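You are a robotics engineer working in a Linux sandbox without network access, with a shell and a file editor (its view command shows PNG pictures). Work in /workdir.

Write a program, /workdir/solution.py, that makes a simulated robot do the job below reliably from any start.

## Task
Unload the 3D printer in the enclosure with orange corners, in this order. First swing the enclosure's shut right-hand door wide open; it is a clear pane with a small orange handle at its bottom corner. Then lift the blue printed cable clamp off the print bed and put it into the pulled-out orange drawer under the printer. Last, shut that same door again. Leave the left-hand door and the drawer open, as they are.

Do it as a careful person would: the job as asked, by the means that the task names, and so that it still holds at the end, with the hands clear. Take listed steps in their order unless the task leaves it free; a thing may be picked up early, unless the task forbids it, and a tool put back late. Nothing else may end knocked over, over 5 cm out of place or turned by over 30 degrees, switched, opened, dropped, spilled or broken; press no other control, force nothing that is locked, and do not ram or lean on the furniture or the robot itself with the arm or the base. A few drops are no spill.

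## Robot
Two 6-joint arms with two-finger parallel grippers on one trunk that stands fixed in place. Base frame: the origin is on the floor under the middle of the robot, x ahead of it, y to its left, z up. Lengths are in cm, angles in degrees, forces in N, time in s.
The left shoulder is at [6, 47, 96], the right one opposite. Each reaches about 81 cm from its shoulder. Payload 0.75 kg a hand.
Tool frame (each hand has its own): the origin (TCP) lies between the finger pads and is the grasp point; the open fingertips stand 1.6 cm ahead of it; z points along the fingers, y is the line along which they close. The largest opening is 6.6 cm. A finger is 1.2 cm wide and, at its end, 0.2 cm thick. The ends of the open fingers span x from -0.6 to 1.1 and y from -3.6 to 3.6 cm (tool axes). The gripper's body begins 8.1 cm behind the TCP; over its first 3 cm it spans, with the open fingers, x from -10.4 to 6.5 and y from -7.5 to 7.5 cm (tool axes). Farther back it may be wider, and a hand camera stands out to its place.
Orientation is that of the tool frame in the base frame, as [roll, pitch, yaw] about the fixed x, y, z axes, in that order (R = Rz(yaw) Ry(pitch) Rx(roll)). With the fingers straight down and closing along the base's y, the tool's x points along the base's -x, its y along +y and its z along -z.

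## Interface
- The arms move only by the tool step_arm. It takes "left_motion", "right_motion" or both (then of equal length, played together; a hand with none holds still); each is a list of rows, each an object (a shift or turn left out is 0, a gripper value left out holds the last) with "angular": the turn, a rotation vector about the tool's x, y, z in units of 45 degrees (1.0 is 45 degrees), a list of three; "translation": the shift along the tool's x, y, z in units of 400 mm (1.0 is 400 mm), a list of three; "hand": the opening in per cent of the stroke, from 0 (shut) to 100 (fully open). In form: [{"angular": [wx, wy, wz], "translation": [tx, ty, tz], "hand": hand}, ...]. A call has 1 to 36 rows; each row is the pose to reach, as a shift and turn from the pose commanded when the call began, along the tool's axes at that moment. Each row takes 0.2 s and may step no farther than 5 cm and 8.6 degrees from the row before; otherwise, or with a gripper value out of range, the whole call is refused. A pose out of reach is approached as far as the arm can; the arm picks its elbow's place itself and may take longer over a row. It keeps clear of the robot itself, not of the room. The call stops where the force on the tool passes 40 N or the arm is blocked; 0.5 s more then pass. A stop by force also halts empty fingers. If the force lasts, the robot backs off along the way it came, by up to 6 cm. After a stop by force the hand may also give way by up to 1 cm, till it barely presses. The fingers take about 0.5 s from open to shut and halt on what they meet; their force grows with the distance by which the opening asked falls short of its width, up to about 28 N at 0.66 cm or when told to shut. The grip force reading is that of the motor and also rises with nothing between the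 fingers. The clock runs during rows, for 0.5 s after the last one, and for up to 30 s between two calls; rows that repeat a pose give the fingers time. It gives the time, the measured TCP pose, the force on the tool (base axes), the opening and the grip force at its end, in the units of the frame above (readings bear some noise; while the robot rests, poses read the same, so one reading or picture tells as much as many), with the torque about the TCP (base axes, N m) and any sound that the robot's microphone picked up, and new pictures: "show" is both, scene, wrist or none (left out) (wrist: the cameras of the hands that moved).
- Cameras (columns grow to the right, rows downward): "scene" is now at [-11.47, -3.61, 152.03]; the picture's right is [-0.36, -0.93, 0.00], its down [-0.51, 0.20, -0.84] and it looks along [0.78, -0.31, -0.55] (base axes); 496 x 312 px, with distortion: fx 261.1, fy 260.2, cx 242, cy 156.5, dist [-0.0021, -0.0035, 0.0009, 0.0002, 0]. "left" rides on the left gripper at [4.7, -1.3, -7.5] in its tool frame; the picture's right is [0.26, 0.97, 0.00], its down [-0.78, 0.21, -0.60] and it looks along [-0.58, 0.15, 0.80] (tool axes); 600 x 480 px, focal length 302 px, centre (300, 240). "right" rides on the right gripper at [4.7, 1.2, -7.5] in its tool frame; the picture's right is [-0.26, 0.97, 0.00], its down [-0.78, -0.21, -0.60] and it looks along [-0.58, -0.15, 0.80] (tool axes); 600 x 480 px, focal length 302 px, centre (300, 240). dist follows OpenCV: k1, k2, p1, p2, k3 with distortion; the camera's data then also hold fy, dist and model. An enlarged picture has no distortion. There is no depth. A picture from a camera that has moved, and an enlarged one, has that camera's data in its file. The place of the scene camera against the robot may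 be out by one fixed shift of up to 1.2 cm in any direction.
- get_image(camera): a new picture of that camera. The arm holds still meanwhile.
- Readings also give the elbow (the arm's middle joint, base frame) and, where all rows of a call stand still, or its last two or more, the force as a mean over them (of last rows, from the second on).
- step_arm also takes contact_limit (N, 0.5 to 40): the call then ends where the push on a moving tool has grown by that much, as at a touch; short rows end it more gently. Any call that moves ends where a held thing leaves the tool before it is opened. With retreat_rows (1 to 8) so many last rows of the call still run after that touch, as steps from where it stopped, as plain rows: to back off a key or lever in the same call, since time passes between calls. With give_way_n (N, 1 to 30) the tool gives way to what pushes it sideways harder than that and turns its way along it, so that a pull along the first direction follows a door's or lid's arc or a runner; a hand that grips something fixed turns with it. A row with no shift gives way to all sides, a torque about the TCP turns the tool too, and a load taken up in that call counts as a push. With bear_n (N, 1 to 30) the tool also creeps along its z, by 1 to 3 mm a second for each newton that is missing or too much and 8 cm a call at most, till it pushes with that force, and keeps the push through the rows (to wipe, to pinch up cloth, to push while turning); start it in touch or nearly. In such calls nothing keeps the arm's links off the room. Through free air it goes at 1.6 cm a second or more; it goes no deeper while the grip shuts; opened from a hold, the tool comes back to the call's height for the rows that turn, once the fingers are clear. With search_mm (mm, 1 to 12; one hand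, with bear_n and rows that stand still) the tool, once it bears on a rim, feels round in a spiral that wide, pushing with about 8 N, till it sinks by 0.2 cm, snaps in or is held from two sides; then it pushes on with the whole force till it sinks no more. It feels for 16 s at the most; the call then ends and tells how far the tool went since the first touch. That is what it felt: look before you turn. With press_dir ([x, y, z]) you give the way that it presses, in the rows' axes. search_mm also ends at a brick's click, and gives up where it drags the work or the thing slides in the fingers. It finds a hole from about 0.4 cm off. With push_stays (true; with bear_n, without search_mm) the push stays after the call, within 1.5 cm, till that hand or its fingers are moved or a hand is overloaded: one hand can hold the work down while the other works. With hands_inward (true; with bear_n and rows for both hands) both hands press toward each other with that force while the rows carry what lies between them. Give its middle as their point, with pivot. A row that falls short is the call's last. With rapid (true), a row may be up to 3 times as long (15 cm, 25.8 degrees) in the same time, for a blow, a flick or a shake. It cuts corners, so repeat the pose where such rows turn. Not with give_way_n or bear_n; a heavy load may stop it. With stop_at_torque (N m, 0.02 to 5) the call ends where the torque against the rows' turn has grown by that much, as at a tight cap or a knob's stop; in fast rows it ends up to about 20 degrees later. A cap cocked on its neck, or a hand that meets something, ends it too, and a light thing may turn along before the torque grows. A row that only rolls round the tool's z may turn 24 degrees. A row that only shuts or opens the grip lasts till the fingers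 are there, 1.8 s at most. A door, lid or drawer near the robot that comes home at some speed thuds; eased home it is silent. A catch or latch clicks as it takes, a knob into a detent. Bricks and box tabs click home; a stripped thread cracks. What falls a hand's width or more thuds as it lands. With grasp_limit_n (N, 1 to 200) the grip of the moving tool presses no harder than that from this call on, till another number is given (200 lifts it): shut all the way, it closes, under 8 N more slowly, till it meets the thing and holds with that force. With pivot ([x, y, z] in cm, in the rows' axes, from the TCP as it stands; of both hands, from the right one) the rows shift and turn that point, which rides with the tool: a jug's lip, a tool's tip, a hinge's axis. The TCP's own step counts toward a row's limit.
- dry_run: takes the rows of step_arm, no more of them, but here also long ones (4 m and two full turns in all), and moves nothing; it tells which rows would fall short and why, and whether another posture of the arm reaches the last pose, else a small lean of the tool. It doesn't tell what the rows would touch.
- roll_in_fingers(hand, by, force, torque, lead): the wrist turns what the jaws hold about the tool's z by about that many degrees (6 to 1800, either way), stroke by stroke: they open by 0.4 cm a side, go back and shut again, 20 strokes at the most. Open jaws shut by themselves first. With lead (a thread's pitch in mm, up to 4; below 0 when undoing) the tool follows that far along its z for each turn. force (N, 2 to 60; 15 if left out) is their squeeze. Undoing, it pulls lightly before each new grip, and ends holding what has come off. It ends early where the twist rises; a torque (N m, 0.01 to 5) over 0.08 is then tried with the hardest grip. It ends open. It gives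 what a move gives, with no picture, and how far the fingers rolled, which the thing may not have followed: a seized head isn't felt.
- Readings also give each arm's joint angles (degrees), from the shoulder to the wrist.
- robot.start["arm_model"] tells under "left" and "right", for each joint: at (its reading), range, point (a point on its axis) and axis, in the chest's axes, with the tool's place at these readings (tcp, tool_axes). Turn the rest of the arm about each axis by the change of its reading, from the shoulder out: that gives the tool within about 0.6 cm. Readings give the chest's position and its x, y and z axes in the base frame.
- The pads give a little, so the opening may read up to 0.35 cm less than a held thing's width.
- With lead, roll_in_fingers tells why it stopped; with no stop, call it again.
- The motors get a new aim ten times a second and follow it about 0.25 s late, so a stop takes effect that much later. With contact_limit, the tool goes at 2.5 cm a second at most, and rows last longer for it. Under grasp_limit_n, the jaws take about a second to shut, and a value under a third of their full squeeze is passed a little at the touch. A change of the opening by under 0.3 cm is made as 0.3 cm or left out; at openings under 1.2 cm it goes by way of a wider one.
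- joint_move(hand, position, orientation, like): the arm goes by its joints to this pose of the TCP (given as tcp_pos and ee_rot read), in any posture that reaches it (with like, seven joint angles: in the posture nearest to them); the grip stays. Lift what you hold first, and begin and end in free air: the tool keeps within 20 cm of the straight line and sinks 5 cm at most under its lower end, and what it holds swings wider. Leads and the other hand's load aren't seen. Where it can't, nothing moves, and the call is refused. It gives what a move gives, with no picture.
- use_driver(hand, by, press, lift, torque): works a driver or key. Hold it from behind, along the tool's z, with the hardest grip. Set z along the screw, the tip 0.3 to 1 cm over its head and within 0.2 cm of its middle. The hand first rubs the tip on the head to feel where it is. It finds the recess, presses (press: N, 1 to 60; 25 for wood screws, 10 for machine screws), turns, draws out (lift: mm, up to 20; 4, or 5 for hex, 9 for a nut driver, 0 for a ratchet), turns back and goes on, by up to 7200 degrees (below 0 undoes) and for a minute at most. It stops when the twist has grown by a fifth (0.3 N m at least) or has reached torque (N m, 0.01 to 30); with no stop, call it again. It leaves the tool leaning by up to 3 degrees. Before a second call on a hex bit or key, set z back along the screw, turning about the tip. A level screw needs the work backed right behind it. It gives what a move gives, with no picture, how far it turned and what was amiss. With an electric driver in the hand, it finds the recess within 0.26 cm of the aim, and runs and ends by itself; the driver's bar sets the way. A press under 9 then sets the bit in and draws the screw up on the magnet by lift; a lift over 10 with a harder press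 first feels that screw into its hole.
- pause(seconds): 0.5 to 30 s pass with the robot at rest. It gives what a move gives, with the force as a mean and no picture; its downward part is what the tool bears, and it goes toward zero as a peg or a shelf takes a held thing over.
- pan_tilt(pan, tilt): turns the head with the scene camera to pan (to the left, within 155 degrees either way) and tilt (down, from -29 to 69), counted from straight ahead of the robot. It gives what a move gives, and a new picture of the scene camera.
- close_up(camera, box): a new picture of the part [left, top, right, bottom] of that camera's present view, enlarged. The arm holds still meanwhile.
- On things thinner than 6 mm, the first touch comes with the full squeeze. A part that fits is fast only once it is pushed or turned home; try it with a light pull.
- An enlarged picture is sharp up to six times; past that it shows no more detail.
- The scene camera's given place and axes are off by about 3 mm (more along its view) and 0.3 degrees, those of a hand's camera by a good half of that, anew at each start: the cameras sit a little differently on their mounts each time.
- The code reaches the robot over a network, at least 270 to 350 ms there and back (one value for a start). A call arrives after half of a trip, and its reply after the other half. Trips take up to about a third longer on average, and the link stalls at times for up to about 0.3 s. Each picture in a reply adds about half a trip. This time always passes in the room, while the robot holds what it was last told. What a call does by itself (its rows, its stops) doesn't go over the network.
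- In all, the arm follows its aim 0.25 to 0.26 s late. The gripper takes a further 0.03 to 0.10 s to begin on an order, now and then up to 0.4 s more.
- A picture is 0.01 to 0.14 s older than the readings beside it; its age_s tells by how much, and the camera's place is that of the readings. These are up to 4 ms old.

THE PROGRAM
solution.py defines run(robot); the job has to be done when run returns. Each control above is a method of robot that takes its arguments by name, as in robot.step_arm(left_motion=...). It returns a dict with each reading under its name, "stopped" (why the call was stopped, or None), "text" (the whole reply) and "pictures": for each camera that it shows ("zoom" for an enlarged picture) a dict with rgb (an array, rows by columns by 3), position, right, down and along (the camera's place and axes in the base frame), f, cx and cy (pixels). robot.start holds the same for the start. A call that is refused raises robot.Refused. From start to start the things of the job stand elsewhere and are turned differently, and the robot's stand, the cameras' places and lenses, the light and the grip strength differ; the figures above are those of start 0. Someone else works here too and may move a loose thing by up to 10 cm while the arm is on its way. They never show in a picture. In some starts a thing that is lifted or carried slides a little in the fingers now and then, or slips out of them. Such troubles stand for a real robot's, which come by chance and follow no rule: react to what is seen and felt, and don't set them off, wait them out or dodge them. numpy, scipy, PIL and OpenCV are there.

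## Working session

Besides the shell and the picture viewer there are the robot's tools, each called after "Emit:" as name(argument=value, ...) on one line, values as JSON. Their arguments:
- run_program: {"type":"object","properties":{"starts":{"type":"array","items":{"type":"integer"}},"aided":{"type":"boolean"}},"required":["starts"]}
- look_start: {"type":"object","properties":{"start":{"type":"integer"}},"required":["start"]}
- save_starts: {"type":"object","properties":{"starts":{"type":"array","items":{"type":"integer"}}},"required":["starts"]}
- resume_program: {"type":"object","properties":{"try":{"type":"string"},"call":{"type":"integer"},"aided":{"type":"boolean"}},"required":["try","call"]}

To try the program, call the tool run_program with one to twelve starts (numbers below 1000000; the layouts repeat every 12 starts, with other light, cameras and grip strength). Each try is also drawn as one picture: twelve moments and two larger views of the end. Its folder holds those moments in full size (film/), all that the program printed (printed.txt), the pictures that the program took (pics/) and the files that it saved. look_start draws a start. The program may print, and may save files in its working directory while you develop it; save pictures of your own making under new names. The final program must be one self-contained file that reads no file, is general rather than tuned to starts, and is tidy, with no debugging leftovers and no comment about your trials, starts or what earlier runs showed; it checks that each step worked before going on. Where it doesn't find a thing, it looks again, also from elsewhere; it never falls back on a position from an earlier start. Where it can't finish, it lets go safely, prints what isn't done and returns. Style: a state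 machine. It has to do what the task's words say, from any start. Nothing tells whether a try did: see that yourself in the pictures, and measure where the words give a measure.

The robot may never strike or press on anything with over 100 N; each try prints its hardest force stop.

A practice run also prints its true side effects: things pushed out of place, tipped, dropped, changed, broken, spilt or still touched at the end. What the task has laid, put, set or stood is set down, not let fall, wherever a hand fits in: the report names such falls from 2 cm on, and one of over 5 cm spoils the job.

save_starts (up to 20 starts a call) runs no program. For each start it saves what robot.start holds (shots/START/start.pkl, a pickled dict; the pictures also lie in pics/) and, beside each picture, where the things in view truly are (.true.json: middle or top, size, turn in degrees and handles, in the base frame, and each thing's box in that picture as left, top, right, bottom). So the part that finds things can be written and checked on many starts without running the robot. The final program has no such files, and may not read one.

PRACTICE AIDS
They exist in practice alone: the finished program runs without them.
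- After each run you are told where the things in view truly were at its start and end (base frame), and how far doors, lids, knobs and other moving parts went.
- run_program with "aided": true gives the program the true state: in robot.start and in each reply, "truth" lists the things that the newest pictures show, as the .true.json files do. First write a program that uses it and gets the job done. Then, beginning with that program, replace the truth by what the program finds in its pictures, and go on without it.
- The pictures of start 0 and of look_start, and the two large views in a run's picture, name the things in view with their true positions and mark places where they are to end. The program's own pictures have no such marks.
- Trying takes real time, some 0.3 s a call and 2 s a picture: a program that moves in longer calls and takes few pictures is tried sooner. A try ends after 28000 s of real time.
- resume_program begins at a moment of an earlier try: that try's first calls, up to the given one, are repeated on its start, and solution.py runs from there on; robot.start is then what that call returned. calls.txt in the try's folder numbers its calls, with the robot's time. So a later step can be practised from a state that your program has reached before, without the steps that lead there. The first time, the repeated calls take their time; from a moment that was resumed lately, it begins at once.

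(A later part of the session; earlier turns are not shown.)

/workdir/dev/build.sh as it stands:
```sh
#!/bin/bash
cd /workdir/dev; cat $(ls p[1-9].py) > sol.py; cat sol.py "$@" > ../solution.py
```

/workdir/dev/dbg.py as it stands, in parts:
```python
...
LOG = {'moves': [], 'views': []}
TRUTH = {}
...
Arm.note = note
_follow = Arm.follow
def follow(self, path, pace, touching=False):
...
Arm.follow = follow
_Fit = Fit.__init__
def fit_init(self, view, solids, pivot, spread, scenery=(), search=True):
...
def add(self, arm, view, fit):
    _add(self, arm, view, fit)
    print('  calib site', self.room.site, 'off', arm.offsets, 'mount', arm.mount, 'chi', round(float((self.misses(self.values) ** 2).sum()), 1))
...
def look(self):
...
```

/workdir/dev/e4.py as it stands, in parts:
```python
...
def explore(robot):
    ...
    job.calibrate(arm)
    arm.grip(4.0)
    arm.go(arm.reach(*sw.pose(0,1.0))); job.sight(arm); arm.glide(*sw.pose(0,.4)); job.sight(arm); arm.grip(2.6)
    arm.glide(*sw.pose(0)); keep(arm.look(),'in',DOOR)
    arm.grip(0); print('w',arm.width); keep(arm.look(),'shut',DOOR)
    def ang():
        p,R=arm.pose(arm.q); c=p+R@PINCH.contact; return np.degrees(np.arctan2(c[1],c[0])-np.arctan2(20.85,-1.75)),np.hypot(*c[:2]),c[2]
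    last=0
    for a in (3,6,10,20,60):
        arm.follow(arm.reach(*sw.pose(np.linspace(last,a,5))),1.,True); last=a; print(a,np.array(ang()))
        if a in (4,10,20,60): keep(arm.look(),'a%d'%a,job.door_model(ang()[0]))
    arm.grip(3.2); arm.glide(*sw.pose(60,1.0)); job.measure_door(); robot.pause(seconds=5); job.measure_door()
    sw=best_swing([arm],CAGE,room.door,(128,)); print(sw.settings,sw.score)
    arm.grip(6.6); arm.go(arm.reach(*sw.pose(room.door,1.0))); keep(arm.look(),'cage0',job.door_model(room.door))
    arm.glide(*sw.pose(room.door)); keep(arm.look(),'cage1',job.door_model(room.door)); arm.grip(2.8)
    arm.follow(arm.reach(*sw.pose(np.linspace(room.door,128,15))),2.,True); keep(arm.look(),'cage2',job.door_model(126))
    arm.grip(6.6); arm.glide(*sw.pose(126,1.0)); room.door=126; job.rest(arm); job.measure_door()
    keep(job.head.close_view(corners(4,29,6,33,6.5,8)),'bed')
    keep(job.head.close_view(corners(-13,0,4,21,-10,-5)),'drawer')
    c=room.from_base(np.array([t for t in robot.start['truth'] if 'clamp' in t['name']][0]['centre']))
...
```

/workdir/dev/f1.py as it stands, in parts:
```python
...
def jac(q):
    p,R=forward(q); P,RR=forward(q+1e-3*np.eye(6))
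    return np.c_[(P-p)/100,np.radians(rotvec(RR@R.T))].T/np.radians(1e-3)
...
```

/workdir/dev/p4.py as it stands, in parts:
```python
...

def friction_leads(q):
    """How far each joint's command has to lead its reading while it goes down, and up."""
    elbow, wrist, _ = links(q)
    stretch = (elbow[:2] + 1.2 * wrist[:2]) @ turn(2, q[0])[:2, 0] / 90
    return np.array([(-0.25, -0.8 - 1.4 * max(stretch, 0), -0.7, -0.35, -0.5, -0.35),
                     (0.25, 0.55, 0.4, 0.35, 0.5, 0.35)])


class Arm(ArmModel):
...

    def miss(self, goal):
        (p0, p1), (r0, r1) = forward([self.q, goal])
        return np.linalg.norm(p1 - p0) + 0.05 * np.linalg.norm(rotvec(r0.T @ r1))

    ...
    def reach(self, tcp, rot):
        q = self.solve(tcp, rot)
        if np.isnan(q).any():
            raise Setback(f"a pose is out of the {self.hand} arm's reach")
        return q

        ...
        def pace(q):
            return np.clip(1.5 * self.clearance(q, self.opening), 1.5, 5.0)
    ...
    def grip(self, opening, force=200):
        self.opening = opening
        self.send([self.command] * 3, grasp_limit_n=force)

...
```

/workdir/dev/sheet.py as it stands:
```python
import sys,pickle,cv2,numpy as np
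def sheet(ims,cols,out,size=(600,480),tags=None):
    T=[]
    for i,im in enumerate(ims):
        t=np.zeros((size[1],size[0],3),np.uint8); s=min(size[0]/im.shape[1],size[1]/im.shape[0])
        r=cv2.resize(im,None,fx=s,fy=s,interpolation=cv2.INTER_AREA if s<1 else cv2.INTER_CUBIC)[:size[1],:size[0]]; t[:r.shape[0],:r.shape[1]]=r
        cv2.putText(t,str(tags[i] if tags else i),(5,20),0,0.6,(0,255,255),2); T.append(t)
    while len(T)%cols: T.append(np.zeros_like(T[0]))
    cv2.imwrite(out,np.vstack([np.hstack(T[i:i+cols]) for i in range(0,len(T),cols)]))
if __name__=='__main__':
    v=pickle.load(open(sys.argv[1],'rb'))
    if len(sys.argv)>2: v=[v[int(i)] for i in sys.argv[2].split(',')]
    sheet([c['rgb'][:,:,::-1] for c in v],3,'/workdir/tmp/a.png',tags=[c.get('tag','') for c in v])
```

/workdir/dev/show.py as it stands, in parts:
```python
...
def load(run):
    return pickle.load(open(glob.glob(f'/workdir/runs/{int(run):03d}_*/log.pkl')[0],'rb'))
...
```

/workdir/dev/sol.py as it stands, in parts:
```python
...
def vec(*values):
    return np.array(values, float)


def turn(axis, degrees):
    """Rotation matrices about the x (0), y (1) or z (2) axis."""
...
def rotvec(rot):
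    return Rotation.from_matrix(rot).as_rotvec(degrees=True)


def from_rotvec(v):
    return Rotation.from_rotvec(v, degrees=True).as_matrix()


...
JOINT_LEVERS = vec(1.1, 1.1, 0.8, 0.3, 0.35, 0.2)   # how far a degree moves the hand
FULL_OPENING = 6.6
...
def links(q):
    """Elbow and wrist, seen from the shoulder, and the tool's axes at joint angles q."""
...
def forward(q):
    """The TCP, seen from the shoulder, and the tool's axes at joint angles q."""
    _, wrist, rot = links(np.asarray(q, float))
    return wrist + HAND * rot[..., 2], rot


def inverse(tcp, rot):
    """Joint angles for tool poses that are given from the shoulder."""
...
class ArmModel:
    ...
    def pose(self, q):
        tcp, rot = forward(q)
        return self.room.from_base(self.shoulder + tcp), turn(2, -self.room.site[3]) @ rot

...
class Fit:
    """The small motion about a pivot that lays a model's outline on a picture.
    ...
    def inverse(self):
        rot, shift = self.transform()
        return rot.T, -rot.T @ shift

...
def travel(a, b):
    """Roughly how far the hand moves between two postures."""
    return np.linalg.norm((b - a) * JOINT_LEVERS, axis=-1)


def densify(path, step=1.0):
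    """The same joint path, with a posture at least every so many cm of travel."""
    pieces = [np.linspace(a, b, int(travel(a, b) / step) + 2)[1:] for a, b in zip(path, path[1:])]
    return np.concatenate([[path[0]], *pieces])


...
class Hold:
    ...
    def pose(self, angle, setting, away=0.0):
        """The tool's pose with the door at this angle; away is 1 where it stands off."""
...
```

```bash
cd /workdir; cut -c1-200 runs/004_start3/printed.txt | head -24; cd dev; python3 - <<'EOF'
from f1 import *
L=pickle.load(open('../runs/009_start3/log.pkl','rb'))['moves']
for m in [m for m in L if m['hand']=='right'][:27]:
    J=jac(m['q']); print(m['q'].round(0),m['cmd']-m['q'],m['rising'],-(J[:3].T@m['F'])[:3],m['M'])
EOF
```

```text
a [ 69.01  27.01  54.8  -27.87  86.91  67.74]
mv t=2.7 p=[ 33.22  -1.67 107.01] off=[-0.18 -0.07  0.01] rot_off=[-0.17  0.   -0.2 ] F=[-4.  -9.9 -1.5] w=6.6 g=0.0 q=[ 69.2  26.9   0.   54.9 -28.   87.2  68. ] stop=None
b [ 69.42  34.72  65.7  -50.87  67.59  84.81]
mv t=5.1 p=[39.44  1.23 99.6 ] off=[0.04 0.03 0.6 ] rot_off=[ 0.71 -0.1   0.14] F=[-0.8  3.4  6.3] w=6.6 g=0.1 q=[ 69.3  34.2   0.   65.5 -50.6  67.5  84.5] stop=None
c [ 66.42  40.08  66.71 -58.81  61.35  91.11]
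mv t=7.2 p=[43.41  1.09 95.63] off=[ 0.01 -0.11  0.63] rot_off=[ 0.23 -0.1  -0.17] F=[0.9 3.6 7. ] w=6.6 g=0.1 q=[ 66.4  39.4   0.   66.7 -58.6  61.7  90.7] stop=None
d [ 70.49  34.67  86.33 -86.17  55.05  69.48]
mv t=10.4 p=[40.51  1.19 93.14] off=[ 0.11 -0.01 -1.86] rot_off=[-1.76  0.64 -0.42] F=[ 5.9 19.7 -7.2] w=6.6 g=0.1 q=[ 70.4  36.9   0.   85.7 -85.8  55.4  69.1] stop=None
e [ 69.95  32.64  91.6  -97.08  52.83  31.87]
mv t=13.5 p=[40.34  1.28 94.15] off=[-0.06  0.08 -1.85] rot_off=[-1.29  0.59 -0.11] F=[ 4.9 16.  -7.4] w=6.6 g=0.0 q=[ 70.1  34.7   0.   91.3 -97.1  53.1  32.2] stop=None
f [ 66.52  34.94  88.46 -98.63  49.89  31.29]
mv t=15.5 p=[43.27  1.12 95.62] off=[-0.13 -0.08  0.12] rot_off=[-0.03  0.1  -0.3 ] F=[ -8.3 -14.6   1.9] w=6.6 g=0.1 q=[ 66.7  34.7   0.   88.5 -98.1  50.2  30.9] stop=None
g [ 71.13  31.06  92.21 -95.62  53.7   30.52]
mv t=18.0 p=[39.6   1.5  95.23] off=[ 0.2   0.3  -1.77] rot_off=[-1.56  0.41 -0.01] F=[ 7.3 17.  -7.8] w=6.6 g=0.1 q=[ 71.   33.4   0.   91.3 -95.6  53.7  30.3] stop=None
h [ 71.13  31.06  92.21 -95.62  53.7  120.52]
mv t=22.3 p=[39.51  1.2  95.34] off=[ 0.11  0.   -1.66] rot_off=[-2.01  0.39  0.04] F=[ 3.2 10.4 -5.9] w=6.6 g=0.1 q=[ 71.   32.9   0.   92.1 -95.7  53.7 120. ] stop=None
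i [  69.95   32.64   91.6   -97.08   52.83 -148.13]
mv t=25.4 p=[39.93  1.2  95.47] off=[-0.47  0.   -0.53] rot_off=[-34.08  -7.98   9.26] F=[-3.7 -6.4 -4. ] w=6.6 g=0.0 q=[ 70.5  32.8   0.   91.7 -95.6  53.1 175.1] stop=None
j [  66.52   34.94   88.46  -98.63   49.89 -148.71]
mv t=27.4 p=[42.92  1.53 96.49] off=[-0.48  0.33  0.99] rot_off=[-32.53  -8.07   8.83] F=[ -8.5 -14.1   2.2] w=6.6 g=0.1 q=[ 67.2  34.    0.   87.5 -95.8  50.2 173.6] stop=None
[ -0. -45. 115.   0. 100.  -0.] [-0.05 -0.66  0.    0.11 -0.24 -0.19] [0 0 1 1 0 0] [-0.31  0.39  4.14] [-0.13  0.43 -0.05]
[55. 36. 56. 54. 98. 51.] [ 0.08 -0.62 -0.14  0.46 -0.25 -0.05] [1 1 0 1 0 1] [-3.29 -0.11 -3.77] [-0.19 -0.1   0.15]
[56. 36. 56. 53. 97. 51.] [ 0.26 -2.24 -0.31  0.12 -0.17  0.17] [1 0 0 0 0 1] [ 2.06 -0.99  1.38] [-0.09  0.25  0.32]
[57. 37. 55. 53. 97. 53.] [ 0.18 -0.51 -0.28  0.15 -0.59  0.07] [1 1 0 0 0 1] [-3.3  -0.5  -4.39] [-0.11  0.21  0.32]
[56. 36. 55. 53. 98. 52.] [-0.09 -3.01  0.38  0.54  0.4  -0.34] [0 0 1 1 1 0] [ 3.82 -1.65  3.92] [ 0.05 -0.3  -0.32]
[54. 34. 58. 55. 99. 50.] [-0.21 -2.76  0.06  0.59  0.22 -0.21] [0 0 1 1 1 0] [ 4.05 -1.31  4.11] [ 0.04 -0.28 -0.32]
[ 54.  46.  45.  35.  87. -23.] [-0.08 -0.06 -1.3   0.05  0.03 -0.19] [0 1 0 0 0 0] [-3.33 -1.47 -5.47] [-0.19  0.3   0.18]
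[ 53.  45.  45.  34.  88. -22.] [-0.08 -2.36 -1.37 -0.02  0.85  0.34] [0 0 0 0 1 1] [ 2.7  -0.    4.52] [ 0.35 -0.08 -0.19]
[ 52.  45.  47.  33.  90. -20.] [-0.14 -2.58 -0.47  0.07  0.22 -0.09] [0 0 1 0 1 1] [ 1.2  -1.52  1.63] [ 0.37 -0.07 -0.18]
[ 53.  46.  45.  34.  88. -21.] [ 0.05 -0.21 -0.99  0.48 -0.08 -0.36] [1 1 0 1 0 0] [-2.5  -1.23 -4.65] [-0.29  0.07  0.15]
[ 54.  47.  44.  35.  87. -23.] [ 0.06 -0.38 -0.61  0.57 -0.36 -0.48] [1 1 0 1 0 0] [-2.71 -2.28 -5.8 ] [-0.35  0.06  0.17]
[55. 23. 68. 55. 35. 55.] [ 0.26 -2.75 -0.14 -0.31 -0.32  0.97] [1 0 1 1 0 1] [ 3.2  -1.71  3.75] [-0.24  0.02  0.33]
[57. 22. 70. 54. 36. 55.] [ 0.17 -2.63 -0.41 -0.63  0.26  0.31] [1 0 1 0 1 1] [ 2.82 -2.54  3.29] [ 0.15 -0.02 -0.16]
[57. 21. 70. 52. 37. 53.] [ 0.23 -2.89  0.23 -0.22 -0.16  0.04] [1 0 1 0 1 0] [ 2.27 -2.39  3.01] [ 0.19 -0.11 -0.31]
[57. 22. 70. 52. 35. 56.] [-0.26 -0.29 -0.66  0.45 -0.17  0.12] [0 1 0 1 0 1] [-1.63  0.51 -2.78] [-0.28  0.02  0.31]
[55. 23. 68. 54. 34. 57.] [-0.27 -0.09 -0.8   0.75 -0.12 -0.72] [0 1 0 1 0 1] [-2.23  0.74 -3.65] [-0.14  0.2   0.35]
[ 53.  36.  51.  47.  91. -27.] [-0.1  -0.14 -1.07  0.13  0.43  0.11] [0 1 0 0 1 0] [-1.41  0.33 -1.  ] [ 0.19  0.07 -0.18]
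[ 52.  37.  52.  46.  91. -28.] [-0.11 -0.19  0.05  0.23 -0.55 -0.14] [0 1 1 0 0 0] [0.4  3.16 2.3 ] [-0.14  0.32  0.24]
[ 51.  38.  53.  45.  89. -29.] [-0.02 -0.11 -0.61 -0.01 -0.06  0.23] [0 1 1 0 0 0] [0.72 2.86 2.72] [-0.12  0.3   0.24]
[ 52.  37.  51.  46.  92. -29.] [ 0.14 -2.62 -0.91  0.57 -0.15  0.03] [1 0 0 1 1 1] [ 0.71 -4.54 -2.43] [ 0.1  -0.32 -0.17]
[ 54.  36.  50.  47.  92. -26.] [ 0.03 -2.4  -1.39  0.71  0.34  0.11] [1 0 0 1 1 1] [ 0.59 -3.62 -1.62] [ 0.01 -0.23 -0.14]
[60. 22. 68. 42. 49. 82.] [ 0.2  -2.65  0.    0.09 -0.4  -0.02] [1 0 1 0 0 1] [ 2.53 -2.39  2.  ] [-0.1   0.04  0.13]
[59. 22. 70. 43. 50. 83.] [-0.04 -0.15 -0.03  0.3   0.04  0.  ] [0 1 1 1 1 1] [-0.72  2.42  2.16] [ 0.14 -0.23 -0.25]
[58. 23. 71. 44. 50. 85.] [-0.28 -0.19 -0.11  0.46  0.23 -0.25] [0 1 1 1 1 1] [-0.83  1.74  0.12] [ 0.21 -0.17 -0.23]
[59. 22. 69. 43. 49. 84.] [ 0.17 -2.72 -0.84 -0.01 -0.17 -0.05] [1 0 0 0 0 0] [ 1.44 -4.09 -2.09] [-0.23  0.19  0.24]
[60. 21. 68. 41. 48. 82.] [ 0.08 -2.78 -0.56  0.22 -0.49 -0.3 ] [1 0 0 0 0 0] [ 0.84 -3.9  -1.74] [-0.28  0.13  0.25]
[ 48.   7.  88.  40.  67. -84.] [-0.   -2.2  -0.01  0.14 -0.16 -0.02] [0 0 1 0 1 0] [ 1.4  -1.13  3.85] [ 0.2  -0.17 -0.26]
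```

```bash
cd /workdir/dev; python3 - <<'EOF'
from f1 import *
def jw(q,back):
    def f(q):
        p,R=forward(q); return p-back*R[...,2]
    return ((f(q+1e-3*np.eye(6))-f(q))/100).T/np.radians(1e-3)
for run,h in (('009_start3','right'),('009_start3','left'),('009_start0','left')):
  L=[m for m in pickle.load(open(f'../runs/{run}/log.pkl','rb'))['moves'] if m['hand']==h and not m['stopped']][1:]
  for back in (0,10,19.97):
    T=np.array([-(jw(m['q'],back).T@m['F'])[:3] for m in L]); S=np.array([2*m['rising']-1 for m in L]); D=np.array([m['cmd']-m['q'] for m in L])
    o=[]
    for j in range(3):
        for X in (S,D):
            c=np.polyfit(X[:,j],T[:,j],1); o.append(f"{c}±{np.std(np.polyval(c,X[:,j])-T[:,j]):.2f}")
    print(run,h,back,*o)
L=[m for m in pickle.load(open('../runs/009_start0/log.pkl','rb'))['moves'] if m['hand']=='left']
for m in L[1:]: print(m['q'].round(0),m['cmd']-m['q'],m['rising'],-(jw(m['q'],19.97).T@m['F'])[:3],m['F'],m['Fm'])
EOF
```

```text
009_start3 right 0 [0.34 0.09]±1.90 [2.51 0.07]±1.88 [ 1.28 -0.69]±1.51 [1.18 0.61]±1.43 [2.57 0.1 ]±1.90 [3.93 1.76]±2.60
009_start3 right 10 [0.35 0.04]±0.98 [1.9  0.02]±0.97 [ 2.01 -0.72]±0.93 [1.72 1.16]±0.91 [ 1.97 -0.02]±1.15 [2.98 1.24]±1.79
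009_start3 right 19.97 [ 0.35 -0.02]±0.27 [ 1.29 -0.02]±0.37 [ 2.72 -0.76]±0.79 [2.26 1.71]±1.02 [ 1.37 -0.14]±0.73 [2.04 0.72]±1.21
009_start3 left 0 [ 0.57 -0.05]±0.87 [ 3.01 -0.03]±0.90 [ 1.55 -0.77]±2.44 [1.5  1.37]±2.42 [ 2.1  -0.45]±2.74 [ 1.3  -0.02]±3.33
009_start3 left 10 [ 0.44 -0.05]±0.52 [ 2.26 -0.03]±0.57 [ 1.79 -0.76]±1.35 [1.73 1.72]±1.32 [ 1.53 -0.38]±1.75 [ 1.02 -0.06]±2.21
009_start3 left 19.97 [ 0.31 -0.04]±0.31 [ 1.52 -0.03]±0.35 [ 2.04 -0.74]±1.00 [1.97 2.08]±0.93 [ 0.95 -0.31]±1.16 [ 0.73 -0.09]±1.41
009_start0 left 0 [-0.42 -0.2 ]±1.66 [-0.11 -0.22]±1.71 [ 1.3  -0.47]±2.36 [1.08 1.4 ]±2.39 [2.3  0.14]±3.01 [3.31 0.52]±3.07
009_start0 left 10 [-0.12 -0.13]±0.93 [ 0.62 -0.17]±0.93 [ 2.06 -0.74]±1.22 [1.77 2.3 ]±1.26 [1.57 0.03]±1.91 [2.28 0.29]±1.95
009_start0 left 19.97 [ 0.18 -0.07]±0.46 [ 1.35 -0.12]±0.45 [ 2.82 -1.01]±0.68 [2.46 3.2 ]±0.66 [ 0.84 -0.09]±1.17 [1.25 0.06]±1.17
[-47.  21.  65.  27.  76. -13.] [ 0.06 -0.18 -0.17  0.16 -0.09 -0.19] [1 1 1 0 0 0] [0.39 2.8  2.43] [ 2.  -3.4  8.4] None
[-46.  21.  64.  28.  75. -11.] [ 0.07 -0.25 -1.02  0.53 -0.29 -0.09] [1 1 0 1 0 1] [ 0.15  2.22 -1.79] [-14.3  14.5  -7.6] None
[-46.  22.  63.  29.  74. -11.] [ 0.33 -0.15 -1.23  0.2  -0.29  0.48] [1 1 0 1 0 1] [ 0.17  2.66 -1.82] [-16.2  16.   -8. ] None
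[-46.  22.  64.  28.  75. -11.] [-0.06 -2.28 -0.12 -0.11  0.17  0.41] [0 0 1 0 1 1] [-0.91 -3.9   1.13] [ 17.4 -15.5   5.5] None
[-48.  20.  65.  27.  76. -13.] [-0.06 -2.61  0.29 -0.22  0.03 -0.3 ] [0 0 1 0 1 0] [-0.3  -3.73  1.42] [ 16.5 -17.2   6.8] None
[  8.  43.  45. -47.  58. -66.] [ 0.28 -0.78 -0.43 -0.76 -0.25  0.12] [1 1 0 0 0 0] [ 0.38  1.97 -1.26] [-24.9  -4.   -5. ] None
[  9.  44.  47. -46.  58. -66.] [ 0.27 -0.74  0.38 -0.18  0.22  0.09] [1 1 1 1 1 0] [0.22 1.82 0.59] [-4. -1.  2.] None
[ 10.  44.  48. -46.  60. -67.] [ 0.21 -0.56  0.25 -0.13 -0.07 -0.08] [1 1 1 1 1 0] [0.5  2.24 1.74] [5.4 0.  5.6] None
[  9.  43.  48. -47.  58. -66.] [-0.09 -2.69 -1.28 -0.31 -0.14  0.06] [0 0 0 0 0 1] [-0.71 -3.96 -1.69] [ 4.6  2.  -5.7] None
[  7.  42.  45. -48.  57. -65.] [-0.09 -2.62 -1.04 -0.26  0.07  0.18] [0 0 0 0 0 1] [ 0.06 -3.84 -2.64] [-5.6 -0.8 -9.1] None
[  7.  49.  23. -41.  81. -19.] [-0.22 -1.7   1.19  0.07 -0.34  0.52] [0 1 0 1 1 1] [-0.12 -0.5   0.21] [13.7  1.8  5.2] None
[  7.  47.  25. -39.  80. -20.] [ 0.22 -2.86 -0.81 -0.13 -0.34 -0.05] [1 0 1 1 0 0] [-0.29 -3.66 -1.99] [-1.8  0.3 -7.5] None
[  9.  46.  24. -38.  78. -21.] [ 0.13 -2.85  0.14 -0.27 -0.37  0.01] [1 0 0 1 0 0] [ 0.03 -3.81 -0.76] [31.7  4.7  8.8] None
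[  7.  46.  25. -39.  79. -20.] [-0.11 -0.6  -0.56 -0.32  0.19  0.27] [0 1 0 0 1 1] [-0.1   0.78  0.51] [2.5 0.5 2.7] None
[  6.  48.  25. -41.  81. -19.] [-0.   -0.3   0.04 -0.49 -0.02  0.42] [0 1 1 0 1 1] [1.18 2.16 1.1 ] [-0.5 -2.2  3.6] None
[ -6.  48.  30.  26.  73. -46.] [-0.13 -0.48  0.11  0.23 -0.31 -0.02] [0 1 1 1 0 0] [-0.93  2.02  1.44] [7.2 0.9 6.3] None
[ -5.  50.  29.  25.  75. -44.] [ 0.08 -0.84  0.45  0.22 -0.41 -0.17] [1 1 0 0 1 1] [-0.42  1.6   0.08] [-14.9   2.1  -2.7] None
[ -4.  50.  29.  25.  76. -44.] [ 0.11 -0.83  0.25  0.19 -0.53 -0.2 ] [1 1 0 0 1 1] [-0.    1.95 -0.15] [-23.9   1.8  -5.2] None
[ -5.  50.  29.  26.  75. -44.] [-0.2  -3.5   0.69  0.41 -0.82 -0.58] [0 0 1 1 0 0] [-0.44 -3.94 -1.04] [20.7 -1.1  0.6] None
[ -6.  48.  31.  27.  73. -46.] [0. 0. 0. 0. 0. 0.] [0 0 1 1 0 0] [0.65 0.63 0.55] [ 3.9 -1.6  2.7] None
```

```bash
cd /workdir/dev; python3 - <<'EOF'
s=open('p4.py').read()
a=s.index("def friction_leads"); b=s.index("    def miss(self, goal):")
new='''STIFFNESS = vec(1.7, 2.4, 3.0, 0.85, 0.85, 0.85)    # N m for a degree that a joint is held back
FRICTION_LEADS = np.array([(-0.15, -0.5, -0.65, -0.3, -0.3, -0.3),     # going down
                           (0.15, 0.5, 0.3, 0.3, 0.3, 0.3)])           # going up


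class Stopped(Setback):
    """A move was ended by the robot."""


class Arm(ArmModel):
    """A real arm: it allows for its joints' friction and for the error of their readings."""

    def __init__(self, robot, hand, room):
        model = robot.start["arm_model"][hand]
        super().__init__(room, np.add(robot.start["chest position"], model["point"][1]),
                         np.delete(model["range"], 2, axis=0))
        self.robot, self.hand = robot, hand
        self.offsets = np.zeros(6)      # true joint angles less their readings
        self.mount = np.zeros(6)        # shift and turn of the hand's camera on its mount
        self.sightings = []
        self.rising = np.ones(6, int)   # which way each joint last turned
        self.sag = 1.7                  # the shoulder's extra lead for lifting the stretched arm
        self.trim = np.zeros(3)         # what the commands need on top of the joints' leads
        self.opening = FULL_OPENING
        self.note(robot.start)
        self.command = forward(self.reading)

    def note(self, reply):
        self.reply = reply
        self.width = reply[f"{self.hand}_grip_width"]
        self.force = np.array(reply[f"{self.hand}_wrist_force"])
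        rot = Rotation.from_euler("xyz", reply[f"{self.hand}_ee_rot"], degrees=True).as_matrix()
        self.reading = inverse(np.array(reply[f"{self.hand}_tcp_pos"]) - self.shoulder, rot)

    @property
    def q(self):
        return self.reading + self.offsets

    @staticmethod
    def stretch(q):
        elbow, wrist, _ = links(q)
        return max((elbow + 1.2 * wrist) @ turn(2, q[0])[:, 0] / 80, 0)

    def lead(self, q, push):
        """How far the joints' commands have to be ahead, for their friction and for a push."""
        lead = FRICTION_LEADS[self.rising, range(6)]
        lead[1] -= 0 if self.rising[1] else self.sag * self.stretch(q)
        if push is not None:
            levers = (self.pose(q + 0.01 * np.eye(6))[0] - self.pose(q)[0]) / np.radians(0.01) / 100
            lead += levers @ push / STIFFNESS
        return lead

    def send(self, poses, **options):
        """Play commanded poses as rows."""
        rows = [self.command]
        for tcp, rot in poses:
            start, axes = rows[-1]
            twist = rotvec(axes.T @ rot)
            parts = int(max(np.linalg.norm(tcp - start) / 4.5, np.linalg.norm(twist) / 7.5)) + 1
            rows += [(start + share * (tcp - start), axes @ from_rotvec(share * twist))
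                     for share in np.linspace(0, 1, parts + 1)[1:]]
        for first in range(1, len(rows), 36):
            part, (origin, axes) = rows[first:first + 36], self.command
            motion = [{"translation": ((tcp - origin) @ axes / 40).tolist(),
                       "angular": (rotvec(axes.T @ rot) / 45).tolist(),
                       "hand": 100 * self.opening / FULL_OPENING} for tcp, rot in part]
            self.note(self.robot.step_arm(**{f"{self.hand}_motion": motion}, **options))
            if self.reply["stopped"]:
                self.command, self.trim = forward(self.reading), np.zeros(3)
                raise Stopped(f"the {self.hand} arm {self.reply['stopped']}")
            self.command = part[-1]

    def drive(self, path, pace, touching=False, push=None):
        """Go along a joint path, by pace cm a row (a number or a function of the postures)."""
        paces = np.broadcast_to(pace(path) if callable(pace) else pace, len(path))
        times = np.r_[0, np.cumsum(travel(path[:-1], path[1:]) / paces[1:] + 1e-9)]
        rows = np.linspace(0, times[-1], int(times[-1]) + 2)[1:]
        poses, extreme, was_rising = [], path[0], self.rising[1]
        for q in np.array([np.interp(rows, times, joint) for joint in path.T]).T:
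            back = (extreme - q) * (2 * self.rising - 1)
            reverses = back > 0.12 / JOINT_LEVERS
            extreme = np.where(reverses | (back < 0), q, extreme)
            self.rising = self.rising ^ reverses
            tcp, rot = forward(extreme - self.offsets + self.lead(q, push))
            poses.append((tcp + self.trim, rot))
        self.send(poses + poses[-1:])
        if not touching:
            self.learn(extreme, self.rising[1] != was_rising and travel(path[0], path[-1]) < 12)

    def learn(self, goal, shoulder_reversed):
        """Let the commands make up for what the arm has just missed its goal by."""
        miss = forward(goal - self.offsets)[0] - forward(self.reading)[0]
        if shoulder_reversed and self.stretch(goal) > 0.3:
            lever = np.cross(turn(2, goal[0])[:, 1], forward(goal)[0]) * np.radians(1)
            short = miss @ lever / (lever @ lever)
            change = short * (2 * self.rising[1] - 1) / self.stretch(goal)
            self.sag = np.clip(self.sag + 0.7 * change, 0.5, 3.0)
            miss = miss if self.rising[1] else miss - 0.7 * short * lever
        self.trim = np.clip(self.trim + miss, -1.2, 1.2)

    def follow(self, path, pace, touching=False, push=None):
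        """Drive along a path. A stretched arm's friction alone can stop it; it then goes on."""
        path = densify(path, 0.25)
        while True:
            try:
                return self.drive(path, pace, touching, push)
            except Stopped:
                done = travel(self.q, path).argmin()
                if touching or self.q[2] > 60 or done < 2:
                    raise
                path = np.array([self.q, *path[min(done + 1, len(path) - 1):]])

'''
s=s[:a]+new+s[b:]
s=s.replace("self.send([self.command] * 3, grasp_limit_n=force)","self.send([self.command] * 3, grasp_limit_n=force)")
open('p4.py','w').write(s)
s=open('dbg.py').read()
a=s.index("_follow = Arm.follow"); b=s.index("_Fit = Fit.__init__")
s=s[:a]+'''_drive = Arm.drive
def drive(self, path, pace, touching=False, push=None):
    q0 = self.reading
    try: _drive(self, path, pace, touching, push)
    finally:
        LOG['moves'].append(dict(hand=self.hand, q0=q0, q=self.reading, cmd=inverse(*self.command), rising=self.rising.copy(), goal=path[-1] - self.offsets, touching=touching, F=self.force, t=self.reply['t'], stopped=self.reply['stopped']))
        p, R = self.pose(self.q); g = self.pose(path[-1])[0]
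        snd = [l for l in self.reply['text'].split('\\n') if 'sound' in l.lower() or 'click' in l or 'thud' in l]
        print(f"  {self.hand[0]} t={self.reply['t']:.0f} p={p} miss={p - g} e={self.q[2]:.0f} up={self.rising[1]} trim={self.trim} sag={self.sag:.1f} F={self.force.round(0)} w={self.width} {'T' if touching else ''} {(self.reply['stopped'] or '')[:90]} {snd or ''}")
Arm.drive = drive
'''+s[b:]
open('dbg.py','w').write(s)
s=open('e4.py').read()
s=s.replace('''    last=0
    for a in (3,6,10,20,60):
        arm.follow(arm.reach(*sw.pose(np.linspace(last,a,5))),1.,True); last=a; print(a,np.array(ang()))
''','''    a0=ang()[0]
    for f in range(0,29,3):
        arm.follow(arm.reach(*sw.pose(np.array([0,.8]))),1.,True,push=vec(-f,0,0)); arm.look(); print('pull',f,np.array(ang()),TRUTH['orange enclosure right door']['now'])
        if ang()[0]>a0+1.5: break
    last=ang()[0]-a0
    for a in (10,20,60):
        arm.follow([arm.q,*arm.reach(*sw.pose(np.linspace(last,a,5)[1:]))],1.,True); last=a; print(a,np.array(ang()))
''')
open('e4.py','w').write(s)
EOF
./build.sh dbg.py e4.py
```

```text
(no output)
```

Emit:
run_program(starts=[3], aided=true)

```text
start 3: the program ran to its end; ended at 228 s after 100 calls; force stops 0; side effects: none; picture: runs/010_start3/film.png
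truly, at the start (base frame, cm): orange enclosure right door middle [49.4, -8.9, 114.6], turned to 0.0 degrees (shut 0.0, open 130.0); blue cable clamp middle [58.9, -4.6, 100.5], turned -43.0 degrees; orange tool drawer middle [45.3, -7.4, 84.0], slid to 13.0 (shut 0.0, open 16.0); orange enclosure left door middle [39.1, 27.4, 114.6], turned to 105.0 degrees (shut 0.0, open 130.0); orange enclosure power button middle [49.0, 27.7, 97.9], slid to -0.0 (shut 0.0, open 0.3); black enclosure left door middle [44.3, -51.1, 123.0], turned to 99.0 degrees (shut 0.0, open 130.0); hex key middle [41.0, -7.2, 83.3], turned -86.0 degrees; stubby screwdriver middle [47.5, -7.2, 84.7], turned -95.0 degrees; black enclosure power button middle [53.6, -50.0, 102.6], slid to -0.0 (shut 0.0, open 0.3); pink nozzle label middle [56.4, -47.4, 136.6], turned -90.0 degrees; orange enclosure printer dial middle [52.7, 8.4, 96.9], turned to -50.0 degrees (shut -50.0, open 50.0)
truly, at the end (base frame, cm): orange enclosure right door middle [48.9, -8.9, 114.6], turned to 2.6 degrees (shut 0.0, open 130.0); blue cable clamp middle [58.9, -4.6, 100.5], turned -43.0 degrees; orange tool drawer middle [45.3, -7.4, 84.0], slid to 13.0 (shut 0.0, open 16.0); orange enclosure printer stop key middle [52.1, -3.8, 95.8], slid to -0.0 (shut 0.0, open 0.2); orange enclosure printer start key middle [53.6, -3.8, 97.4], slid to -0.0 (shut 0.0, open 0.2); orange enclosure printer dial middle [52.7, 8.4, 96.9], turned to -50.0 degrees (shut -50.0, open 50.0); stubby screwdriver middle [47.5, -7.2, 84.7], turned -95.0 degrees; 0.4 mm nozzle case lid middle [53.9, 7.4, 84.6], turned to -0.0 degrees (shut 0.0, open 150.0); textured steel sheet middle [65.2, -0.1, 99.5], turned -90.0 degrees; orange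 enclosure print bed middle [66.0, -0.1, 98.9], slid to -15.0 (shut -15.0, open 5.0); orange nozzle drawer middle [58.3, 10.5, 84.0], slid to 0.0 (shut 0.0, open 16.0); orange enclosure left door middle [39.1, 27.4, 114.6], turned to 105.0 degrees (shut 0.0, open 130.0); orange enclosure power button middle [49.0, 27.7, 97.9], slid to -0.0 (shut 0.0, open 0.3); orange enclosure print head middle [75.8, -7.8, 125.2], slid to 7.8 (shut -11.0, open 11.0)
truly, parts that move: orange enclosure right door turns from 0 (shut) to 130 (open) degrees: 0 at the start, 0 to 126.8 on the way, 2.6 at the end; orange tool drawer slides from 0 (shut) to 160 (open) mm: 130 at the start, 130 to 130 on the way, 130 at the end; orange enclosure left door turns from 0 (shut) to 130 (open) degrees: 105 at the start, 105 to 105 on the way, 105 at the end; orange enclosure power button slides from 0 (shut) to 3 (open) mm: -0 at the start, -0 to -0 on the way, -0 at the end; black enclosure left door turns from 0 (shut) to 130 (open) degrees: 99 at the start, 99 to 99 on the way, 99 at the end; black enclosure power button slides from 0 (shut) to 3 (open) mm: -0 at the start, -0 to -0 on the way, -0 at the end; orange enclosure printer dial turns from -50 (shut) to 50 (open) degrees: -50 at the start, -50 to -50 on the way, -50 at the end; black enclosure printer dial turns from -50 (shut) to 50 (open) degrees: -50 at the start, -50 to -50 on the way, -50 at the end
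-0.18 -0.18 -0.35] sag=1.5 F=[-0. -7.  6.] w=6.6   
  r t=174 p=[-16.93  11.56   5.57] miss=[-0.22 -0.14 -0.43] e=73 up=1 trim=[-0.18 -0.18 -0.35] sag=1.5 F=[ -4. -20.   0.] w=2.79 T  
  r t=178 p=[-22.39  14.27   5.72] miss=[-0.24 -0.11 -0.28] e=67 up=1 trim=[ 0.06 -0.07 -0.07] sag=1.5 F=[ -1. -21.   1.] w=6.6   
  r t=179 p=[-22.25  14.38   5.86] miss=[-0.11  0.   -0.14] e=67 up=0 trim=[ 0.13 -0.09 -0.05] sag=1.6 F=[-1.  4. -7.] w=6.6   
  setting 25 57.50513169299217
[[-15.  15. -90.   4.]
 [  0.  15. -90.   4.]] 2.3754246745219363
  r t=190 p=[-19.51   5.63   4.67] miss=[ 0.19 -0.01  0.26] e=146 up=1 trim=[-0.05 -0.09 -0.3 ] sag=1.6 F=[-1.  2.  5.] w=0.0   
  r t=192 p=[-17.89   8.32   4.31] miss=[ 0.09 -0.02 -0.11] e=139 up=1 trim=[-0.13 -0.07 -0.19] sag=1.6 F=[ -5. -12.   2.] w=0.0   
  r t=204 p=[-8.63 17.54  4.28] miss=[-0.19 -0.04 -0.14] e=98 up=1 trim=[-0.13 -0.07 -0.19] sag=1.6 F=[ -6. -15.   3.] w=0.0 T  
20 21.7
  r t=208 p=[-5.41 18.67  4.18] miss=[-0.15 -0.04 -0.23] e=85 up=1 trim=[-0.13 -0.07 -0.19] sag=1.6 F=[ -8. -16.   2.] w=0.0 T  
10 11.6
  r t=211 p=[-4.08 18.98  4.21] miss=[-0.14 -0.02 -0.2 ] e=80 up=1 trim=[-0.13 -0.07 -0.19] sag=1.6 F=[ -8. -18.   3.] w=0.0 T  
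6 7.7
  r t=213 p=[-3.5  19.12  4.13] miss=[-0.23  0.01 -0.28] e=77 up=1 trim=[-0.13 -0.07 -0.19] sag=1.6 F=[ -7. -15.   3.] w=0.0 T  
4 5.8
  r t=215 p=[-2.77 19.14  4.16] miss=[-0.15 -0.06 -0.25] e=74 up=1 trim=[-0.13 -0.07 -0.19] sag=1.6 F=[ -8. -20.   3.] w=0.0 T  
2 3.7
  r t=217 p=[-2.42 19.2   4.17] miss=[-0.14 -0.04 -0.24] e=72 up=1 trim=[-0.13 -0.07 -0.19] sag=1.6 F=[ -9. -20.   2.] w=0.0 T  
1 2.6
  r t=218 p=[-2.23 19.28  4.15] miss=[-0.29  0.01 -0.26] e=71 up=1 trim=[-0.13 -0.07 -0.19] sag=1.6 F=[-13. -22.   3.] w=0.0 T  
0 2.2
  r t=220 p=[-2.16 19.4   4.12] miss=[-0.56  0.1  -0.3 ] e=69 up=1 trim=[-0.13 -0.07 -0.19] sag=1.6 F=[-16. -24.   3.] w=0.0 T  
-1 1.9
  r t=222 p=[-2.08 19.54  4.14] miss=[-0.81  0.22 -0.27] e=68 up=1 trim=[-0.13 -0.07 -0.19] sag=1.6 F=[-20. -24.   5.] w=0.0 T  
-2 1.7
  r t=226 p=[-6.14 19.16  4.33] miss=[-0.2  -0.11 -0.08] e=77 up=0 trim=[ 0.07  0.03 -0.17] sag=1.6 F=[ 7. 16. -6.] w=0.0   
  r t=227 p=[-5.89 19.39  4.39] miss=[ 0.05  0.12 -0.03] e=76 up=1 trim=[ 0.05 -0.05 -0.05] sag=1.5 F=[ -8. -17.   2.] w=0.0   
  fit 35 [ 0.11 -0.02 -0.15 -0.17 -0.57 -0.21] 47 0.89
  calib site [ 49.71 -19.32  92.94   0.19] off [-0.5  -0.06 -0.27  2.95 -1.48  1.62] mount [ 0.02  0.11  0.38 -0.01  0.17  0.14] chi 15.8
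  setting 36 4.247392165614851
```

```bash
cd /workdir; cut -c1-175 runs/010_start3/printed.txt | grep -v "^  fit\|setting" | head -80
```

```text
  l t=6 p=[-30.24  67.45  19.12] miss=[-0.01  0.16 -0.1 ] e=115 up=0 trim=[ 0.01 -0.16  0.1 ] sag=1.7 F=[ 5. -3. 10.] w=6.6   
  r t=10 p=[-30.29 -26.77  19.05] miss=[-0.12 -0.06 -0.17] e=116 up=0 trim=[0.12 0.06 0.17] sag=1.7 F=[ 7. -1. 10.] w=6.6   
site [ 50.37 -20.31  93.2    0.04] door 0.3505509184803937 104.42875048647855 -12.831360926532048
right [[-10.    22.   -90.     0.74]
 [-20.    22.   -90.     0.74]] 1.78906677519483
  r t=19 p=[-8.   16.17 10.41] miss=[-0.    0.17  0.41] e=76 up=1 trim=[ 0.12 -0.11 -0.24] sag=1.7 F=[ -8. -17.  -2.] w=6.6   
  calib site [ 49.46 -19.7   93.08   0.05] off [-0.36 -0.17 -0.12  2.17 -1.23  2.06] mount [-0.02  0.03  0.12  0.02  0.    0.02] chi 4.6
  r t=26 p=[-6.95 21.2   1.82] miss=[ 0.15 -0.06 -0.18] e=60 up=1 trim=[-0.03 -0.05 -0.06] sag=1.7 F=[ -5. -20.   2.] w=4.01   
  calib site [ 49.53 -19.42  93.17   0.22] off [-0.52 -0.22 -0.3   3.01 -1.41  1.42] mount [ 0.04  0.12  0.16 -0.08  0.1   0.08] chi 10.3
  r t=28 p=[-4.36 21.4   1.35] miss=[ 0.04  0.14 -0.06] e=54 up=1 trim=[-0.07 -0.18 -0.  ] sag=1.7 F=[-11. -23.   2.] w=4.01   
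  calib site [ 49.53 -19.43  93.17   0.23] off [-0.52 -0.22 -0.33  3.09 -1.36  1.34] mount [ 0.04  0.12  0.16 -0.08  0.11  0.09] chi 10.5
  r t=32 p=[-2.62 21.18  1.02] miss=[-0.02 -0.08  0.01] e=51 up=1 trim=[-0.05 -0.1  -0.01] sag=1.7 F=[-12. -24.   2.] w=2.58   
w 1.12
  r t=36 p=[-2.69 21.16  0.89] miss=[ 0.2  -0.07 -0.11] e=53 up=0 trim=[-0.05 -0.1  -0.01] sag=1.7 F=[17. 32. -6.] w=1.12 T  
pull 0 [ 0.93 20.91  0.63] 0.1
  r t=38 p=[-2.71 21.15  0.89] miss=[ 0.18 -0.07 -0.11] e=53 up=0 trim=[-0.05 -0.1  -0.01] sag=1.7 F=[ 10.   3. -10.] w=1.12 T  
pull 3 [ 0.99 20.9   0.63] 0.1
  r t=40 p=[-2.73 21.13  0.89] miss=[ 0.16 -0.09 -0.11] e=53 up=0 trim=[-0.05 -0.1  -0.01] sag=1.7 F=[24. 29. -7.] w=1.12 T  
pull 6 [ 1.06 20.88  0.63] 0.1
  r t=42 p=[-2.87 21.12  0.89] miss=[ 0.03 -0.1  -0.11] e=53 up=0 trim=[-0.05 -0.1  -0.01] sag=1.7 F=[20.  7. -8.] w=1.12 T  
pull 9 [ 1.43 20.89  0.63] 0.5
  r t=44 p=[-3.59 21.1   0.84] miss=[-0.7  -0.12 -0.16] e=53 up=0 trim=[-0.05 -0.1  -0.01] sag=1.7 F=[15.  9. -0.] w=1.16 T  
pull 12 [ 3.42 20.95  0.58] 2.6
  r t=49 p=[-6.12 20.39  0.88] miss=[ 0.12 -0.11 -0.12] e=72 up=0 trim=[-0.05 -0.1  -0.01] sag=1.7 F=[ 9. 22. -2.] w=1.12 T  
10 [10.42 20.85  0.62]
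  r t=54 p=[-9.42 19.    0.89] miss=[ 0.29 -0.13 -0.12] e=88 up=0 trim=[-0.05 -0.1  -0.01] sag=1.7 F=[ 8. 19. -2.] w=1.12 T  
20 [20.1  20.76  0.63]
  r t=68 p=[-19.41   8.21   0.94] miss=[ 0.34 -0.28 -0.06] e=139 up=0 trim=[-0.05 -0.1  -0.01] sag=1.7 F=[ 7. 14. -5.] w=1.16 T  
60 [61.   20.56  0.68]
  r t=73 p=[-21.96   4.59   2.1 ] miss=[ 0.05 -0.    0.1 ] e=148 up=0 trim=[-0.1  -0.09 -0.12] sag=1.7 F=[ 6. 12. -7.] w=3.23   
[[  0.   5.   0.   6.]
 [-36.   5.   0.   6.]] 2.2119999999999997
  r t=90 p=[-22.29  14.12   5.92] miss=[-0.   -0.03 -0.08] e=71 up=1 trim=[-0.1  -0.07 -0.04] sag=1.7 F=[ -1. -20.   2.] w=6.6   
  r t=94 p=[-17.26  10.93   6.22] miss=[-0.04 -0.    0.22] e=79 up=0 trim=[-0.06 -0.08 -0.11] sag=1.5 F=[ 3. 21. -6.] w=6.6   
  r t=107 p=[-16.17 -12.5    5.95] miss=[-0.09  0.06 -0.05] e=159 up=0 trim=[-0.06 -0.08 -0.11] sag=1.5 F=[  3.  13. -12.] w=2.79 T  
  r t=115 p=[-21.32 -15.66   6.04] miss=[ 0.03 -0.14  0.04] e=167 up=0 trim=[-0.09  0.06 -0.15] sag=1.5 F=[ 6. 12. -9.] w=6.6   
  r t=125 p=[-33.18 -27.33  15.43] miss=[-0.03  0.13 -0.08] e=125 up=0 trim=[-0.05 -0.07 -0.05] sag=1.5 F=[ 2.  3. -4.] w=6.6   
  r t=138 p=[ 4.46 14.74 10.2 ] miss=[ 0.02 -0.05 -0.13] e=68 up=1 trim=[-0.08 -0.03  0.09] sag=1.5 F=[-12. -17.  -0.] w=6.6   
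  calib site [ 49.58 -19.33  93.17   0.14] off [-0.49 -0.15 -0.48  2.97 -1.21  1.29] mount [0.12 0.09 0.38 0.01 0.15 0.11] chi 14.4
[[-27.  15.   0.   6.]
 [  0.  15.   0.   6.]] 2.237626403980543
  r t=150 p=[-21.66 -15.14   6.02] miss=[-0.15  0.17  0.02] e=167 up=0 trim=[ 0.06 -0.14  0.02] sag=1.5 F=[ 0. 10. -2.] w=6.6   
  r t=156 p=[-16.51 -11.82   6.25] miss=[0.11 0.01 0.25] e=158 up=1 trim=[-0.04 -0.15 -0.22] sag=1.5 F=[-9. -8.  1.] w=6.6   
  r t=158 p=[-16.52 -11.79   6.16] miss=[0.1  0.04 0.16] e=158 up=1 trim=[-0.11 -0.16 -0.33] sag=1.5 F=[-2. -9.  4.] w=6.6   
  r t=159 p=[-16.49 -11.81   6.1 ] miss=[0.13 0.02 0.1 ] e=158 up=1 trim=[-0.18 -0.18 -0.35] sag=1.5 F=[-0. -7.  6.] w=6.6   
  r t=174 p=[-16.93  11.56   5.57] miss=[-0.22 -0.14 -0.43] e=73 up=1 trim=[-0.18 -0.18 -0.35] sag=1.5 F=[ -4. -20.   0.] w=2.79 T  
  r t=178 p=[-22.39  14.27   5.72] miss=[-0.24 -0.11 -0.28] e=67 up=1 trim=[ 0.06 -0.07 -0.07] sag=1.5 F=[ -1. -21.   1.] w=6.6   
  r t=179 p=[-22.25  14.38   5.86] miss=[-0.11  0.   -0.14] e=67 up=0 trim=[ 0.13 -0.09 -0.05] sag=1.6 F=[-1.  4. -7.] w=6.6   
[[-15.  15. -90.   4.]
 [  0.  15. -90.   4.]] 2.3754246745219363
  r t=190 p=[-19.51   5.63   4.67] miss=[ 0.19 -0.01  0.26] e=146 up=1 trim=[-0.05 -0.09 -0.3 ] sag=1.6 F=[-1.  2.  5.] w=0.0   
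  r t=192 p=[-17.89   8.32   4.31] miss=[ 0.09 -0.02 -0.11] e=139 up=1 trim=[-0.13 -0.07 -0.19] sag=1.6 F=[ -5. -12.   2.] w=0.0   
  r t=204 p=[-8.63 17.54  4.28] miss=[-0.19 -0.04 -0.14] e=98 up=1 trim=[-0.13 -0.07 -0.19] sag=1.6 F=[ -6. -15.   3.] w=0.0 T  
20 21.7
  r t=208 p=[-5.41 18.67  4.18] miss=[-0.15 -0.04 -0.23] e=85 up=1 trim=[-0.13 -0.07 -0.19] sag=1.6 F=[ -8. -16.   2.] w=0.0 T  
10 11.6
  r t=211 p=[-4.08 18.98  4.21] miss=[-0.14 -0.02 -0.2 ] e=80 up=1 trim=[-0.13 -0.07 -0.19] sag=1.6 F=[ -8. -18.   3.] w=0.0 T  
6 7.7
  r t=213 p=[-3.5  19.12  4.13] miss=[-0.23  0.01 -0.28] e=77 up=1 trim=[-0.13 -0.07 -0.19] sag=1.6 F=[ -7. -15.   3.] w=0.0 T  
4 5.8
  r t=215 p=[-2.77 19.14  4.16] miss=[-0.15 -0.06 -0.25] e=74 up=1 trim=[-0.13 -0.07 -0.19] sag=1.6 F=[ -8. -20.   3.] w=0.0 T  
2 3.7
  r t=217 p=[-2.42 19.2   4.17] miss=[-0.14 -0.04 -0.24] e=72 up=1 trim=[-0.13 -0.07 -0.19] sag=1.6 F=[ -9. -20.   2.] w=0.0 T  
1 2.6
  r t=218 p=[-2.23 19.28  4.15] miss=[-0.29  0.01 -0.26] e=71 up=1 trim=[-0.13 -0.07 -0.19] sag=1.6 F=[-13. -22.   3.] w=0.0 T  
0 2.2
  r t=220 p=[-2.16 19.4   4.12] miss=[-0.56  0.1  -0.3 ] e=69 up=1 trim=[-0.13 -0.07 -0.19] sag=1.6 F=[-16. -24.   3.] w=0.0 T  
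-1 1.9
  r t=222 p=[-2.08 19.54  4.14] miss=[-0.81  0.22 -0.27] e=68 up=1 trim=[-0.13 -0.07 -0.19] sag=1.6 F=[-20. -24.   5.] w=0.0 T  
-2 1.7
  r t=226 p=[-6.14 19.16  4.33] miss=[-0.2  -0.11 -0.08] e=77 up=0 trim=[ 0.07  0.03 -0.17] sag=1.6 F=[ 7. 16. -6.] w=0.0   
  r t=227 p=[-5.89 19.39  4.39] miss=[ 0.05  0.12 -0.03] e=76 up=1 trim=[ 0.05 -0.05 -0.05] sag=1.5 F=[ -8. -17.   2.] w=0.0   
  calib site [ 49.71 -19.32  92.94   0.19] off [-0.5  -0.06 -0.27  2.95 -1.48  1.62] mount [ 0.02  0.11  0.38 -0.01  0.17  0.14] chi 15.8
```

```bash
cd /workdir/dev; python3 -c "
from show import *
V=load(10)['views']; print([(i,v['tag']) for i,v in enumerate(V)][14:])
ims=[cv2.imdecode(v['jpg'],1) for v in V if v['tag'] in ('bed','clamp','cl','p0','set36','cage2')]
ims=[(255*(im/255.)**.75).astype(np.uint8) for im in ims]
sheet(ims,3,'../tmp/a.png')
"
```

```text
[(14, 'set14'), (15, 'set15'), (16, 'cage0'), (17, 'cage1'), (18, 'cage2'), (19, 'set19'), (20, 'bed'), (21, 'drawer'), (22, 'clamp'), (23, 'fit23'), (24, 'cl'), (25, 'set25'), (26, 'p20'), (27, 'p10'), (28, 'p6'), (29, 'p4'), (30, 'p2'), (31, 'p1'), (32, 'p0'), (33, 'p-1'), (34, 'p-2'), (35, 'fit35'), (36, 'set36')]
```

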